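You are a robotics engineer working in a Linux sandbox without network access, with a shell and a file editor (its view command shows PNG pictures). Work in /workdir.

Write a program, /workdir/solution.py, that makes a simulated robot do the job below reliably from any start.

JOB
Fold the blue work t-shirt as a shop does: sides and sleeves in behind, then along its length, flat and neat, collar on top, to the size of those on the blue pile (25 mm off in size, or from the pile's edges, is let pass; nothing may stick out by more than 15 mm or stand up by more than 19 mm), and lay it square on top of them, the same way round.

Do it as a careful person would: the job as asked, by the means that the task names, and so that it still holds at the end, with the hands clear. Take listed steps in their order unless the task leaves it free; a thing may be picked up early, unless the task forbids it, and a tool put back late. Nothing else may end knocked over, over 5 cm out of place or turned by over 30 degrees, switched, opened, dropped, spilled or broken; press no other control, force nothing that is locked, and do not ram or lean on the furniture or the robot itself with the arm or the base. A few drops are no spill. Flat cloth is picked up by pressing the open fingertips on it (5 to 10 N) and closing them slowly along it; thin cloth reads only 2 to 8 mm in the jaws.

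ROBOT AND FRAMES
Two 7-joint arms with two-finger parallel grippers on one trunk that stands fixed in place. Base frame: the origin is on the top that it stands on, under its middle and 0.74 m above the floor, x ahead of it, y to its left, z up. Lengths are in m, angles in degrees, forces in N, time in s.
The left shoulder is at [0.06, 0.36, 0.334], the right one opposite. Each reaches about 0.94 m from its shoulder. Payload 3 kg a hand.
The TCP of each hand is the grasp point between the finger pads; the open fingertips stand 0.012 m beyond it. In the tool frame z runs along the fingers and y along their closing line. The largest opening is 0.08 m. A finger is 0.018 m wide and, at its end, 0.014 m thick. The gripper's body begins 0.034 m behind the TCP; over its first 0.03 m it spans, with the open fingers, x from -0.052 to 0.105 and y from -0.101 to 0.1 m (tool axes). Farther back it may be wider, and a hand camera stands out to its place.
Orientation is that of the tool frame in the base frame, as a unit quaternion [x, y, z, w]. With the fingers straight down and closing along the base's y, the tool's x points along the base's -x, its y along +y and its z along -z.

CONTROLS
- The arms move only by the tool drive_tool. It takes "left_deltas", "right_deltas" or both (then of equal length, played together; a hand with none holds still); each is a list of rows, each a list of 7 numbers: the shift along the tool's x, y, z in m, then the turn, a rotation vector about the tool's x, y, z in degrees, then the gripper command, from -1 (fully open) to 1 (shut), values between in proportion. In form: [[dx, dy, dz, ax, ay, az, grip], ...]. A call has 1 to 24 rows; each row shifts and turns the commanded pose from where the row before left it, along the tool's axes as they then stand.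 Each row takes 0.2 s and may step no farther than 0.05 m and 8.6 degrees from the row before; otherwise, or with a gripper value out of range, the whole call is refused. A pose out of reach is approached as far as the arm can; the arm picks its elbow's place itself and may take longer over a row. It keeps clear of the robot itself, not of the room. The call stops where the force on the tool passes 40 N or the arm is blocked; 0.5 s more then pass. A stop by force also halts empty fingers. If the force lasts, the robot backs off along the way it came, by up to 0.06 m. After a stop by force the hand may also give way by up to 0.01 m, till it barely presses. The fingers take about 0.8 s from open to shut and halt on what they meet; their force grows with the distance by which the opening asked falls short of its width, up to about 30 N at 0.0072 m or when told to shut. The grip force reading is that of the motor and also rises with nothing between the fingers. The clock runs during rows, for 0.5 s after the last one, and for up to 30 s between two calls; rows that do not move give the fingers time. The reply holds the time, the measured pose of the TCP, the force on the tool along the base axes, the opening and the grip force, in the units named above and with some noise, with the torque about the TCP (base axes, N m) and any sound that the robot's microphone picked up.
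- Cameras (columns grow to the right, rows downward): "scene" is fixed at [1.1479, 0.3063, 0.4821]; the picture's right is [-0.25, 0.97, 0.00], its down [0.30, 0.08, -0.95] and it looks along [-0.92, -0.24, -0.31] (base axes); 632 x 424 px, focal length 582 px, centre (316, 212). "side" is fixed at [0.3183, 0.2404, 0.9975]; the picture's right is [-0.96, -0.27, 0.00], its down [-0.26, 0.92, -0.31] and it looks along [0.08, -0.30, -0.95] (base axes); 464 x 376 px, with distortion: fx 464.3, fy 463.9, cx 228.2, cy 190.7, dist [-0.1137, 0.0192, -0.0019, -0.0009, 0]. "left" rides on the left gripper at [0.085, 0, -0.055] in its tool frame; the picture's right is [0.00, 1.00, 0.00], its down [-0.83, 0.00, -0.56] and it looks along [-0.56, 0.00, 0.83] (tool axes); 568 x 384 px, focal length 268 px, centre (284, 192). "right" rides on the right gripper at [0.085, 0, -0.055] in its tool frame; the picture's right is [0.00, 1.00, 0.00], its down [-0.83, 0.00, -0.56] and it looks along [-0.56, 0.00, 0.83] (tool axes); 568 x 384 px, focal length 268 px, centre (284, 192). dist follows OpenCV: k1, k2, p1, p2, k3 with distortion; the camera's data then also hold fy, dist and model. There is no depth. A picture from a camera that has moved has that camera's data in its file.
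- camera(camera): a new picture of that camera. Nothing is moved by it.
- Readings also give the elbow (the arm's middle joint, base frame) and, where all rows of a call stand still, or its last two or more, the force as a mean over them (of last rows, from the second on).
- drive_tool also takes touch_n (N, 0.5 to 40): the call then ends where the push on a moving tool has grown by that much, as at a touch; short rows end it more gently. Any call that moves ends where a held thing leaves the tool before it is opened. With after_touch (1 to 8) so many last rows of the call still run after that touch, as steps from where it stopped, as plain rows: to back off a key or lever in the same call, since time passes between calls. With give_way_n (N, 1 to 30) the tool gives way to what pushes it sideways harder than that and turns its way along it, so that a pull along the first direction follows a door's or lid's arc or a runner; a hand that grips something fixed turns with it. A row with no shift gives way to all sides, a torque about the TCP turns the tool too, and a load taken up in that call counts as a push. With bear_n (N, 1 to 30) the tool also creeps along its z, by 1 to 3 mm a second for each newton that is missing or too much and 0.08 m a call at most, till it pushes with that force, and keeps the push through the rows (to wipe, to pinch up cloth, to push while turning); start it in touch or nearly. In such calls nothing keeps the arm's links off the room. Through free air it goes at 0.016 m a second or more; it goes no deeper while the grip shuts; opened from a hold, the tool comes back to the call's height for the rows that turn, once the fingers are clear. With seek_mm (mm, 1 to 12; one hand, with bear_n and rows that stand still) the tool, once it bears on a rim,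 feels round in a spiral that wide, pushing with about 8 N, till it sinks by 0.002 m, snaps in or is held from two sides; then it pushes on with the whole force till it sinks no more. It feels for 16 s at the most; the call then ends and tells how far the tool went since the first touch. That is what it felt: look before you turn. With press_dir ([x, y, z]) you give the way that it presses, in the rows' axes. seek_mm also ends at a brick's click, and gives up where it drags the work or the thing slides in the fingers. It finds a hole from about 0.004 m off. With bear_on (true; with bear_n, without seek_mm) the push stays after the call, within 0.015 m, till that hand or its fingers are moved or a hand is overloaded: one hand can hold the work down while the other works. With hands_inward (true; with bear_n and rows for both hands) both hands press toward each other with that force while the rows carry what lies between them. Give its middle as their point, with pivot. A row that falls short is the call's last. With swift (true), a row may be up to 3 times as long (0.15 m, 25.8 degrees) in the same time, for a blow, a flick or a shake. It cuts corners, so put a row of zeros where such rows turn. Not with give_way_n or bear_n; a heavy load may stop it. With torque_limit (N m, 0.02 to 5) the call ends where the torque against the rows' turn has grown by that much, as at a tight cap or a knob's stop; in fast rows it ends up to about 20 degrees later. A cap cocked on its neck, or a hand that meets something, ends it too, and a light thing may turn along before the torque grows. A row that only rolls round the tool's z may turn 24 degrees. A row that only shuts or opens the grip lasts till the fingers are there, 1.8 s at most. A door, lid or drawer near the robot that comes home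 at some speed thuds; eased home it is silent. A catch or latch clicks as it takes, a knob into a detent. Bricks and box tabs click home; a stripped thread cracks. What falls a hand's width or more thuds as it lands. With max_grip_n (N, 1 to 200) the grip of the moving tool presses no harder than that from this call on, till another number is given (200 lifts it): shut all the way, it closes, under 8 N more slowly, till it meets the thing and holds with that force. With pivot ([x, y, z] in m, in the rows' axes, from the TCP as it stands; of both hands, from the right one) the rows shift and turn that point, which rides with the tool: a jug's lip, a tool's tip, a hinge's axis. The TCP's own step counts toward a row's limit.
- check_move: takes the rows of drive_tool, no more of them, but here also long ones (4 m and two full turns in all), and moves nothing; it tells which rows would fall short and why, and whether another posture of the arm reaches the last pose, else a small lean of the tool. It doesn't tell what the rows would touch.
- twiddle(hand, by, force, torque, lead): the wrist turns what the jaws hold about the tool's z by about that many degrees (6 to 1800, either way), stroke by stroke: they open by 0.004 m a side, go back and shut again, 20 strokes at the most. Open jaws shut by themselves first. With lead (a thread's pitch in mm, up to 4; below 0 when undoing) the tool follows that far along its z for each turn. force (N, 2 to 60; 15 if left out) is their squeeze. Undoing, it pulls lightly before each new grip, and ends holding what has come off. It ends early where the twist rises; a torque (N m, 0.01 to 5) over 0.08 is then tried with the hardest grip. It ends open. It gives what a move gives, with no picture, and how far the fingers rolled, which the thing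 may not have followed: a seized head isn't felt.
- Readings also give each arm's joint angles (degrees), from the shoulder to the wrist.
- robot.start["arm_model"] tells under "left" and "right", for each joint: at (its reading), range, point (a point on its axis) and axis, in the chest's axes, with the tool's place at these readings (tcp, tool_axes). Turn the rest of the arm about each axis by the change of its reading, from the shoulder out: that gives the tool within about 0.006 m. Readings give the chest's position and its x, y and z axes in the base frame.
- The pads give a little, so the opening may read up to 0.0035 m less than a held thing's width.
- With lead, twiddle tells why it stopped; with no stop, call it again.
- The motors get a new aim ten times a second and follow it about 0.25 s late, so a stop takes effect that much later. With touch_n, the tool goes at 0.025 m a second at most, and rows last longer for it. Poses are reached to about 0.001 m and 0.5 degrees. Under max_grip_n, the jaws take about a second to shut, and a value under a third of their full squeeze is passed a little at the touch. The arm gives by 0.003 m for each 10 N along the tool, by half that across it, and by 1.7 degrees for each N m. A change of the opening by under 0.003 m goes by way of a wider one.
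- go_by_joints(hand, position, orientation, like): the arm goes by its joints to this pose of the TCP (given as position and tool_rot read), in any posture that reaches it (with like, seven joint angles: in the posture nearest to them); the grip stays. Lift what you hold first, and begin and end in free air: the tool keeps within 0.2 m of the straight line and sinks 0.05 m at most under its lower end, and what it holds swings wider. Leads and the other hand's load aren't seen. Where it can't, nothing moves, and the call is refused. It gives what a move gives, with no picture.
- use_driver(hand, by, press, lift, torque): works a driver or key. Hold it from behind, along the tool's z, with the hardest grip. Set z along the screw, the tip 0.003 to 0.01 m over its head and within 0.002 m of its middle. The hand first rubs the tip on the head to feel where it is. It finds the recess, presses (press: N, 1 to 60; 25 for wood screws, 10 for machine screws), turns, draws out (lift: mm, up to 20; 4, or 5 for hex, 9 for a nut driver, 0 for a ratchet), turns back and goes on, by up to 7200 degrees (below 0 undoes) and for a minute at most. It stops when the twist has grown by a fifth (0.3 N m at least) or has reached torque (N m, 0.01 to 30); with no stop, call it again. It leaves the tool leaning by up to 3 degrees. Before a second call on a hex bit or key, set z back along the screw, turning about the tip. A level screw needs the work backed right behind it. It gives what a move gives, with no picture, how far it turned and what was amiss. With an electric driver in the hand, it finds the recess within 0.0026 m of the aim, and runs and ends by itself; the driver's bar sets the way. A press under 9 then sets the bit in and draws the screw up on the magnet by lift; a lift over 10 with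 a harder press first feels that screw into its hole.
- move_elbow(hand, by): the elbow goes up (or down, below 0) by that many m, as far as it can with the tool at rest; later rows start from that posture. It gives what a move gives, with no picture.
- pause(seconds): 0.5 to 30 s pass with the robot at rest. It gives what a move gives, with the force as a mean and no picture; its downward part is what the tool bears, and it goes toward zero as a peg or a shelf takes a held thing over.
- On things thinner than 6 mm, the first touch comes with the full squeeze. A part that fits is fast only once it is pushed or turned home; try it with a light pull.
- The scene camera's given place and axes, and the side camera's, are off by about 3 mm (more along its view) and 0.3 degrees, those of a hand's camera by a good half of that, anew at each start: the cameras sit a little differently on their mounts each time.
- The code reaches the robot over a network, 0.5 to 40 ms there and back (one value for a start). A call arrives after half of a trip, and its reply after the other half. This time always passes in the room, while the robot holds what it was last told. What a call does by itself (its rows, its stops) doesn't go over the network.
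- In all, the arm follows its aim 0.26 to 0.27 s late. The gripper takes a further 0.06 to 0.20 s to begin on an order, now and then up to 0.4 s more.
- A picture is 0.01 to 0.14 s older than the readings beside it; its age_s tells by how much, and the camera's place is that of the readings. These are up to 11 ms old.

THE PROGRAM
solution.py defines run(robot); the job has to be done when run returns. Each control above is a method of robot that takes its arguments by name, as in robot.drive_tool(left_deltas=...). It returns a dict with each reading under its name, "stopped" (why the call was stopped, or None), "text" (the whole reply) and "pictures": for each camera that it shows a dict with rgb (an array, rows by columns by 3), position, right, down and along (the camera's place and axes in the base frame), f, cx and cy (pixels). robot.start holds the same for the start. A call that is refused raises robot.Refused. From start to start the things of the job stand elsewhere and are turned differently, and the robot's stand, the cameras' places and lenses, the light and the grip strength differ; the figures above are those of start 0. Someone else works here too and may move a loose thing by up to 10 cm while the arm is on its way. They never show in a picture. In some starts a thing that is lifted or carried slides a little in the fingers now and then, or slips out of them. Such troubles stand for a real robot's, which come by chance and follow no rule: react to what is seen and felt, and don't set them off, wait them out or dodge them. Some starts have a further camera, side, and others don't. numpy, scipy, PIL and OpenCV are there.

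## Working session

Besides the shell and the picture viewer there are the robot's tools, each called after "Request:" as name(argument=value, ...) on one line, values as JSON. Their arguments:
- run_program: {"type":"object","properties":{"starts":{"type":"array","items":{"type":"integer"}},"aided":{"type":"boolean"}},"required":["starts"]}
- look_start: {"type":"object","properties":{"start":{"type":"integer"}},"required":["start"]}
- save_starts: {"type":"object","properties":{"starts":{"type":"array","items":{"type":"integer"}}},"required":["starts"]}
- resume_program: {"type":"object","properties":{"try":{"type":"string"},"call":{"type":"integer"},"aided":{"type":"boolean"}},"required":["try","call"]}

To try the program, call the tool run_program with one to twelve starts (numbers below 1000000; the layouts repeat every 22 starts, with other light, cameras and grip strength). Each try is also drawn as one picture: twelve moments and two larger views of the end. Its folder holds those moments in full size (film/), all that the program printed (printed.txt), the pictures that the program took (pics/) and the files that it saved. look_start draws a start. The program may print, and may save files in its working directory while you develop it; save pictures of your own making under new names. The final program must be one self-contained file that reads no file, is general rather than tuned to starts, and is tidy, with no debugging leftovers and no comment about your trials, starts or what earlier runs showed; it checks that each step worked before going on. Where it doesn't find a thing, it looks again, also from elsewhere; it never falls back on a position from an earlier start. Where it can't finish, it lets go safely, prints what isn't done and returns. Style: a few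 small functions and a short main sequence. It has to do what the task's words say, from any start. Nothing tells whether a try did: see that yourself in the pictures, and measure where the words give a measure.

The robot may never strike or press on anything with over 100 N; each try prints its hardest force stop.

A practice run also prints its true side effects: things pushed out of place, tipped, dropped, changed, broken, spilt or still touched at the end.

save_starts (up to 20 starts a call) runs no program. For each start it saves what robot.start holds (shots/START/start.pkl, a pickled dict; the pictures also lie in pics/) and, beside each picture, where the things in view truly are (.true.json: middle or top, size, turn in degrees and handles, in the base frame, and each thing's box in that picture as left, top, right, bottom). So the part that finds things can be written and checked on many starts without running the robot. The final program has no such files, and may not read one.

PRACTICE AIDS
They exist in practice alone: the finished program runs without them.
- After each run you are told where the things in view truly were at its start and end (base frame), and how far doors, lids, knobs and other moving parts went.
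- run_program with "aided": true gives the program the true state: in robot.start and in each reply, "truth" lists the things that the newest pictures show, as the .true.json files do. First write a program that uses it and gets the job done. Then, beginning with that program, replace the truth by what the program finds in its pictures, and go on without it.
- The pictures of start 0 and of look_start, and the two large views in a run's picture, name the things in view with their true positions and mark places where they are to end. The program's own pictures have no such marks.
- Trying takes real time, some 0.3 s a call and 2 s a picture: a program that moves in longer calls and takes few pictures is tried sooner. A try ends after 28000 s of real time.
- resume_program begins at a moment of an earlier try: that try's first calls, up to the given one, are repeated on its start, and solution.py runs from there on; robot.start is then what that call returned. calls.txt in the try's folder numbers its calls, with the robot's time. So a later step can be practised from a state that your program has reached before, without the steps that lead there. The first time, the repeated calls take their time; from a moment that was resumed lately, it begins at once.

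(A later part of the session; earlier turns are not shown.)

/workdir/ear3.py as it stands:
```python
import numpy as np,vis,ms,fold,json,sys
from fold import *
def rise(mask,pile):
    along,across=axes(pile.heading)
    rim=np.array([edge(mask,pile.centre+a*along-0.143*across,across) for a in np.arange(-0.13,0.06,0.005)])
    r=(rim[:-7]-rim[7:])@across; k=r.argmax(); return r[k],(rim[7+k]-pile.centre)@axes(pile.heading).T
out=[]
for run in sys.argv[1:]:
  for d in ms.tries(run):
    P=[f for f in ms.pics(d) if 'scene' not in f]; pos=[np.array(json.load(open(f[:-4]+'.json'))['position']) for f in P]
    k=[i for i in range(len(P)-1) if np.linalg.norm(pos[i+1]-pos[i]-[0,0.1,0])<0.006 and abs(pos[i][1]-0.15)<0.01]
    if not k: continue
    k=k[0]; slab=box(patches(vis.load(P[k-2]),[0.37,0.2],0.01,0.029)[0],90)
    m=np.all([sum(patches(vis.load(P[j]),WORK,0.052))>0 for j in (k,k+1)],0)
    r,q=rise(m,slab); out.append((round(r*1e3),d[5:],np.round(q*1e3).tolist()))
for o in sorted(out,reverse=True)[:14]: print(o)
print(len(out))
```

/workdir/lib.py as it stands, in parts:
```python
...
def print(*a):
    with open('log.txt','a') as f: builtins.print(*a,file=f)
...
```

View /workdir/pics/t48.png

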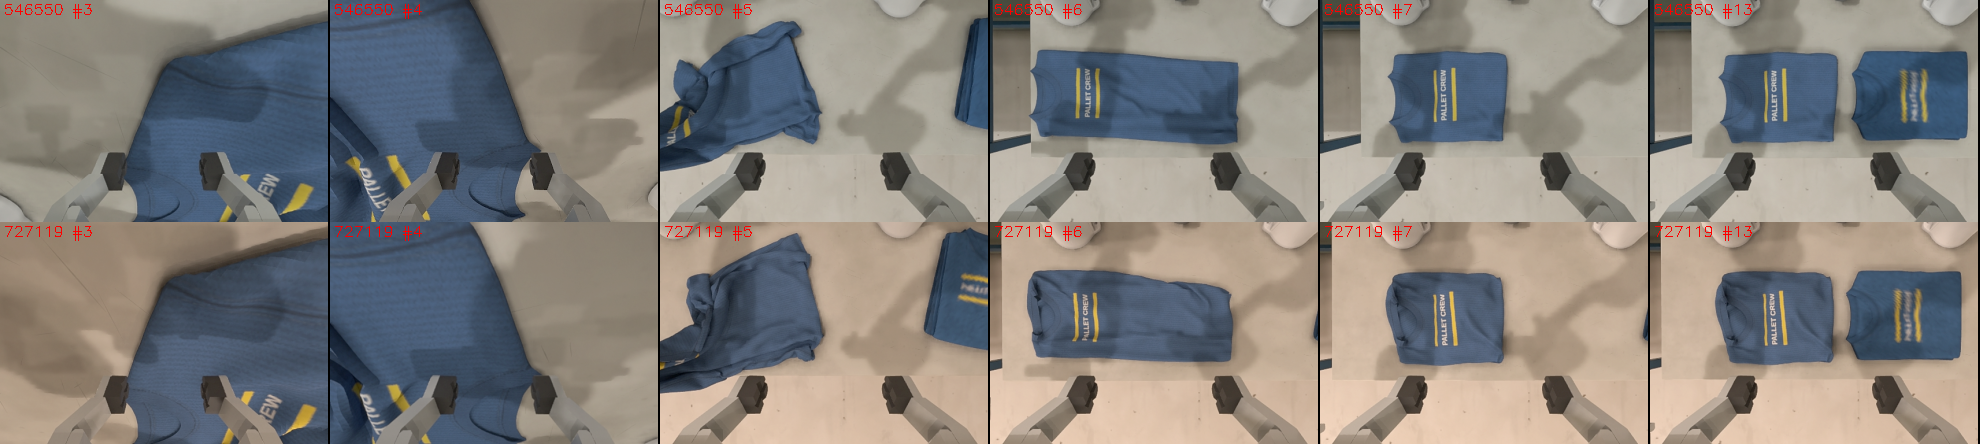

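```bash
cd /workdir; for r in 033 034; do for d in runs/${r}_*; do echo -n "$(grep -oE '^\[[0-9]+ [0-9]+s [0-9.]+\]' $d/log.txt | tail -1) "; done; echo; done; for r in 032 033 034 035; do stat -c %y runs/${r}_*/solution.py | sort | tail -1; done; stat -c '%y %n' fold_033.py fold_034.py fold_035.py
python - <<'EOF'
import glob,random
used={int(d.split('start')[-1]) for d in glob.glob('/workdir/runs/*_start*')}
done={n%22 for n in [652097,517612,478591,810096,316459,650369,886320,641338,727119,546550,961750,727598]}
random.seed(48); lay=[l for l in range(22) if l not in done]; random.shuffle(lay); out=[]
for l in lay[:8]:
    while True:
        n=random.randrange(1000,999999)
        if n%22==l and n not in used: out.append(n); break
print(out)
EOF
cmp solution.py fold_047.py
```

```text
            
[106 2032s 219.2] [131 3820s 299.1] [129 3799s 304.4] [149 3971s 318.3] [129 3688s 297.8] [127 3584s 284.8] [149 3948s 317.6] [151 4113s 327.5] [149 3899s 324.1] [149 4037s 318.2] [151 4072s 322.4] [129 3600s 297.2] 
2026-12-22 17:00:40.930095962 +0000
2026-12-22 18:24:10.449442636 +0000
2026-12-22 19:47:39.910985324 +0000
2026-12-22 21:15:46.194494854 +0000
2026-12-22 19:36:32.147729761 +0000 fold_033.py
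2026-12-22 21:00:20.493097263 +0000 fold_034.py
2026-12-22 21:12:32.890720899 +0000 fold_035.py
[163153, 982234, 821531, 28899, 522092, 11769, 1790, 30010]grep: runs/033_start104256/log.txt: No such file or directory
grep: runs/033_start409076/log.txt: No such file or directory
grep: runs/033_start436600/log.txt: No such file or directory
grep: runs/033_start448095/log.txt: No such file or directory
grep: runs/033_start598761/log.txt: No such file or directory
grep: runs/033_start644167/log.txt: No such file or directory
grep: runs/033_start695645/log.txt: No such file or directory
grep: runs/033_start717478/log.txt: No such file or directory
grep: runs/033_start749403/log.txt: No such file or directory
grep: runs/033_start763858/log.txt: No such file or directory
grep: runs/033_start918626/log.txt: No such file or directory
grep: runs/033_start972415/log.txt: No such file or directory
```

Request:
run_program(starts=[163153,982234,821531,28899,522092,11769,1790])

```text
start 163153: the program ran to its end; ended at 297 s after 133 calls; force stops 0; side effects: none; picture: runs/048_start163153/film.png
truly, at the start (base frame, m): blue work t-shirt middle [0.343, 0.13, 0.016], its own corners (two of the hem, then the upper outer ends) [[0.287, -0.128, 0.002], [0.412, 0.307, 0.002], [0.45, 0.292, 0.029], [0.19, -0.001, 0.001]], the middle of its top edge [0.197, 0.284, 0.002], 45% lying open; folded work t-shirt middle [0.267, 0.69, 0.029], turned 104.0 degrees; folded work t-shirt middle [0.255, 0.679, 0.009], turned 101.0 degrees
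truly, at the end (base frame, m): blue work t-shirt middle [0.279, 0.696, 0.051], its own corners (two of the hem, then the upper outer ends) [[0.187, 0.589, 0.043], [0.147, 0.719, 0.046], [0.226, 0.652, 0.053], [0.18, 0.73, 0.063]], the middle of its top edge [0.096, 0.665, 0.041], 30% lying open

start 982234: the program ran to its end; ended at 290 s after 127 calls; force stops 0; side effects: none; picture: runs/048_start982234/film.png
truly, at the start (base frame, m): blue work t-shirt middle [0.313, 0.057, 0.016], its own corners (two of the hem, then the upper outer ends) [[0.307, -0.207, 0.002], [0.347, 0.244, 0.002], [0.387, 0.236, 0.029], [0.187, -0.102, 0.001]], the middle of its top edge [0.14, 0.18, 0.002], 45% lying open; folded work t-shirt middle [0.305, 0.6, 0.029], turned 96.0 degrees; folded work t-shirt middle [0.291, 0.588, 0.009], turned 94.0 degrees
truly, at the end (base frame, m): blue work t-shirt middle [0.327, 0.597, 0.051], its own corners (two of the hem, then the upper outer ends) [[0.211, 0.527, 0.049], [0.196, 0.622, 0.048], [0.252, 0.519, 0.063], [0.25, 0.656, 0.057]], the middle of its top edge [0.143, 0.573, 0.041], 28% lying open

start 821531: the program ran to its end; ended at 289 s after 129 calls; force stops 0; side effects: none; picture: runs/048_start821531/film.png
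truly, at the start (base frame, m): blue work t-shirt middle [0.356, 0.062, 0.016], its own corners (two of the hem, then the upper outer ends) [[0.352, -0.202, 0.002], [0.388, 0.25, 0.002], [0.428, 0.242, 0.029], [0.231, -0.097, 0.001]], the middle of its top edge [0.182, 0.184, 0.002], 45% lying open; folded work t-shirt middle [0.258, 0.623, 0.029], turned 105.0 degrees; folded work t-shirt middle [0.246, 0.613, 0.009], turned 102.0 degrees
truly, at the end (base frame, m): blue work t-shirt middle [0.279, 0.632, 0.05], its own corners (two of the hem, then the upper outer ends) [[0.177, 0.574, 0.047], [0.148, 0.65, 0.044], [0.225, 0.544, 0.056], [0.185, 0.671, 0.061]], the middle of its top edge [0.091, 0.601, 0.041], 29% lying open

start 28899: the program ran to its end; ended at 297 s after 127 calls; force stops 0; side effects: none; picture: runs/048_start28899/film.png
truly, at the start (base frame, m): blue work t-shirt middle [0.349, 0.088, 0.016], its own corners (two of the hem, then the upper outer ends) [[0.338, -0.176, 0.002], [0.386, 0.274, 0.002], [0.425, 0.266, 0.029], [0.22, -0.068, 0.001]], the middle of its top edge [0.177, 0.214, 0.002], 45% lying open; folded work t-shirt middle [0.333, 0.617, 0.029], turned 82.0 degrees; folded work t-shirt middle [0.317, 0.618, 0.009], turned 79.0 degrees
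truly, at the end (base frame, m): blue work t-shirt middle [0.355, 0.604, 0.051], its own corners (two of the hem, then the upper outer ends) [[0.243, 0.568, 0.048], [0.244, 0.65, 0.048], [0.278, 0.544, 0.053], [0.276, 0.664, 0.064]], the middle of its top edge [0.163, 0.631, 0.041], 30% lying open

start 522092: the program ran to its end; ended at 296 s after 127 calls; force stops 0; side effects: none; picture: runs/048_start522092/film.png
truly, at the start (base frame, m): blue work t-shirt middle [0.36, 0.021, 0.016], its own corners (two of the hem, then the upper outer ends) [[0.341, -0.243, 0.002], [0.402, 0.206, 0.002], [0.442, 0.196, 0.029], [0.227, -0.132, 0.001]], the middle of its top edge [0.192, 0.151, 0.002], 45% lying open; folded work t-shirt middle [0.257, 0.619, 0.029], turned 89.0 degrees; folded work t-shirt middle [0.24, 0.617, 0.009], turned 87.0 degrees
truly, at the end (base frame, m): blue work t-shirt middle [0.275, 0.617, 0.051], its own corners (two of the hem, then the upper outer ends) [[0.153, 0.568, 0.041], [0.164, 0.644, 0.048], [0.189, 0.563, 0.053], [0.204, 0.677, 0.064]], the middle of its top edge [0.088, 0.63, 0.041], 29% lying open

start 11769: the program ran to its end; ended at 301 s after 127 calls; force stops 0; side effects: none; picture: runs/048_start11769/film.png
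truly, at the start (base frame, m): blue work t-shirt middle [0.377, 0.165, 0.016], its own corners (two of the hem, then the upper outer ends) [[0.432, -0.094, 0.002], [0.367, 0.354, 0.002], [0.407, 0.356, 0.029], [0.292, -0.019, 0.001]], the middle of its top edge [0.18, 0.244, 0.002], 45% lying open; folded work t-shirt middle [0.287, 0.659, 0.029], turned 83.0 degrees; folded work t-shirt middle [0.271, 0.661, 0.009], turned 80.0 degrees
truly, at the end (base frame, m): blue work t-shirt middle [0.305, 0.651, 0.05], its own corners (two of the hem, then the upper outer ends) [[0.192, 0.605, 0.046], [0.186, 0.688, 0.049], [0.223, 0.571, 0.059], [0.232, 0.719, 0.053]], the middle of its top edge [0.117, 0.684, 0.041], 29% lying open

start 1790: the program ran to its end; ended at 308 s after 131 calls; force stops 0; side effects: none; picture: runs/048_start1790/film.png
truly, at the start (base frame, m): blue work t-shirt middle [0.357, 0.101, 0.016], its own corners (two of the hem, then the upper outer ends) [[0.377, -0.162, 0.002], [0.372, 0.29, 0.002], [0.412, 0.287, 0.029], [0.248, -0.069, 0.001]], the middle of its top edge [0.172, 0.206, 0.002], 45% lying open; folded work t-shirt middle [0.289, 0.683, 0.029], turned 87.0 degrees; folded work t-shirt middle [0.273, 0.684, 0.009], turned 84.0 degrees
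truly, at the end (base frame, m): blue work t-shirt middle [0.311, 0.682, 0.052], its own corners (two of the hem, then the upper outer ends) [[0.199, 0.669, 0.045], [0.195, 0.776, 0.045], [0.254, 0.649, 0.055], [0.235, 0.754, 0.069]], the middle of its top edge [0.121, 0.711, 0.041], 29% lying open
```

```bash
cd /workdir; cmp solution.py fold_047.py; timeout 60 python judge.py 48; timeout 20 python ear3.py 48; for d in runs/048_*; do echo $d $(grep -c camera $d/calls.txt) $(cat $d/printed.txt); done; python - <<'EOF'
import cv2,numpy as np
a=[cv2.imread(f'/workdir/pics/s{i}.png') for i in (1,3)]
cv2.imwrite('/workdir/pics/t49.png',np.vstack([cv2.resize(x,None,fx=1500/x.shape[1],fy=1500/x.shape[1],interpolation=cv2.INTER_AREA)[:,:1499] for x in a]))
EOF
```

```text
1790 packet 374x286 out 4 | beyond slab tips/fold/sides [-5  2  4 -1] size 370x290 | top med 62 max 80 | pile off 10 mm +0.0
11769 packet 374x272 out 3 | beyond slab tips/fold/sides [ 5  5 -8  0] size 382x279 | top med 60 max 67 | pile off 7 mm +3.7
28899 packet 378x280 out 2 | beyond slab tips/fold/sides [10  4 -4 11] size 386x293 | top med 65 max 75 | pile off 10 mm +3.9
163153 packet 373x293 out 5 | beyond slab tips/fold/sides [ 4 -3  9  9] size 373x304 | top med 66 max 80 | pile off 14 mm -1.9
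522092 packet 379x279 out 4 | beyond slab tips/fold/sides [ 6  0 -2  2] size 378x285 | top med 62 max 74 | pile off 8 mm +0.9
821531 packet 371x275 out 2 | beyond slab tips/fold/sides [-2  3  1 -3] size 374x284 | top med 60 max 72 | pile off 6 mm -2.3
982234 packet 369x272 out 4 | beyond slab tips/fold/sides [ 3 -9 -8  2] size 366x280 | top med 60 max 74 | pile off 3 mm +2.0
(10, '048_start163153', [-65.0, -152.0])
(8, '048_start28899', [-50.0, -155.0])
(4, '048_start522092', [-25.0, -145.0])
(4, '048_start1790', [-65.0, -143.0])
(2, '048_start982234', [40.0, -139.0])
(2, '048_start821531', [-20.0, -139.0])
(2, '048_start11769', [-80.0, -144.0])
7
runs/048_start11769 20
runs/048_start163153 22
runs/048_start1790 20
runs/048_start28899 20
runs/048_start522092 20
runs/048_start821531 20
runs/048_start982234 20
```

View /workdir/pics/t49.png

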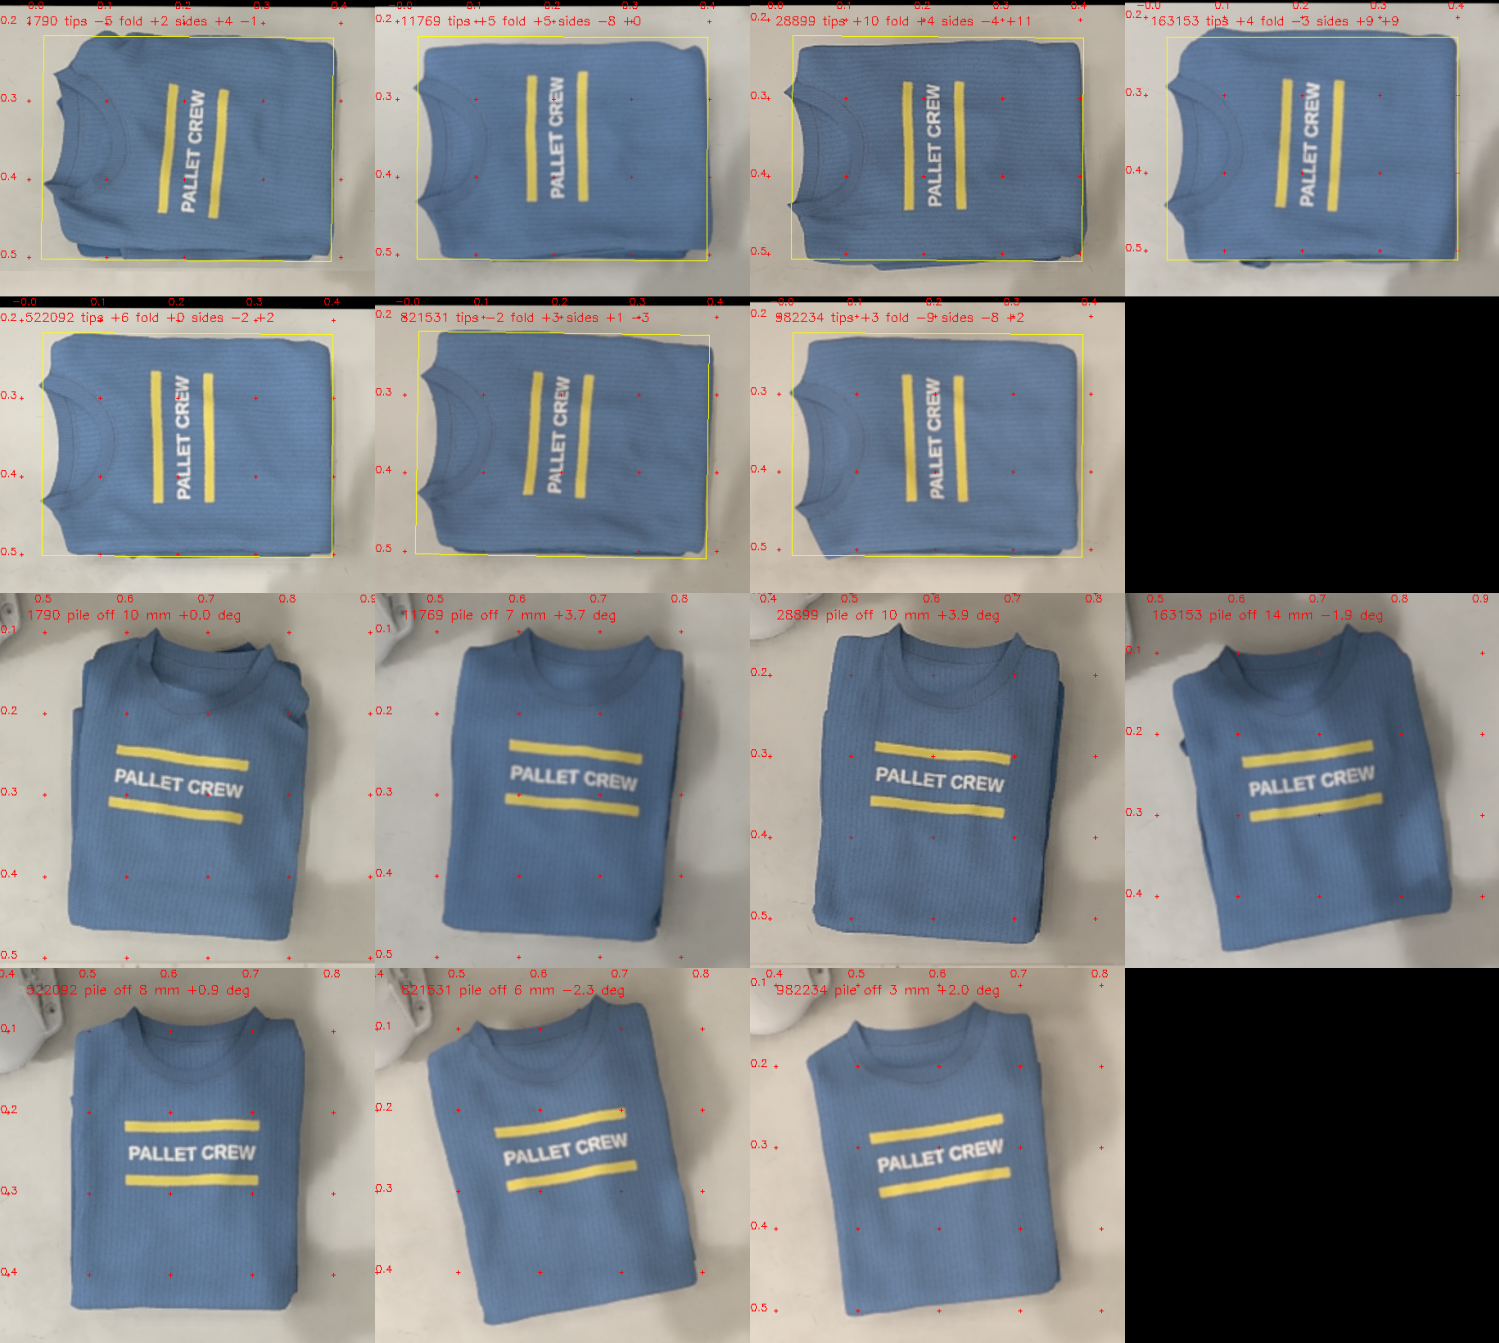

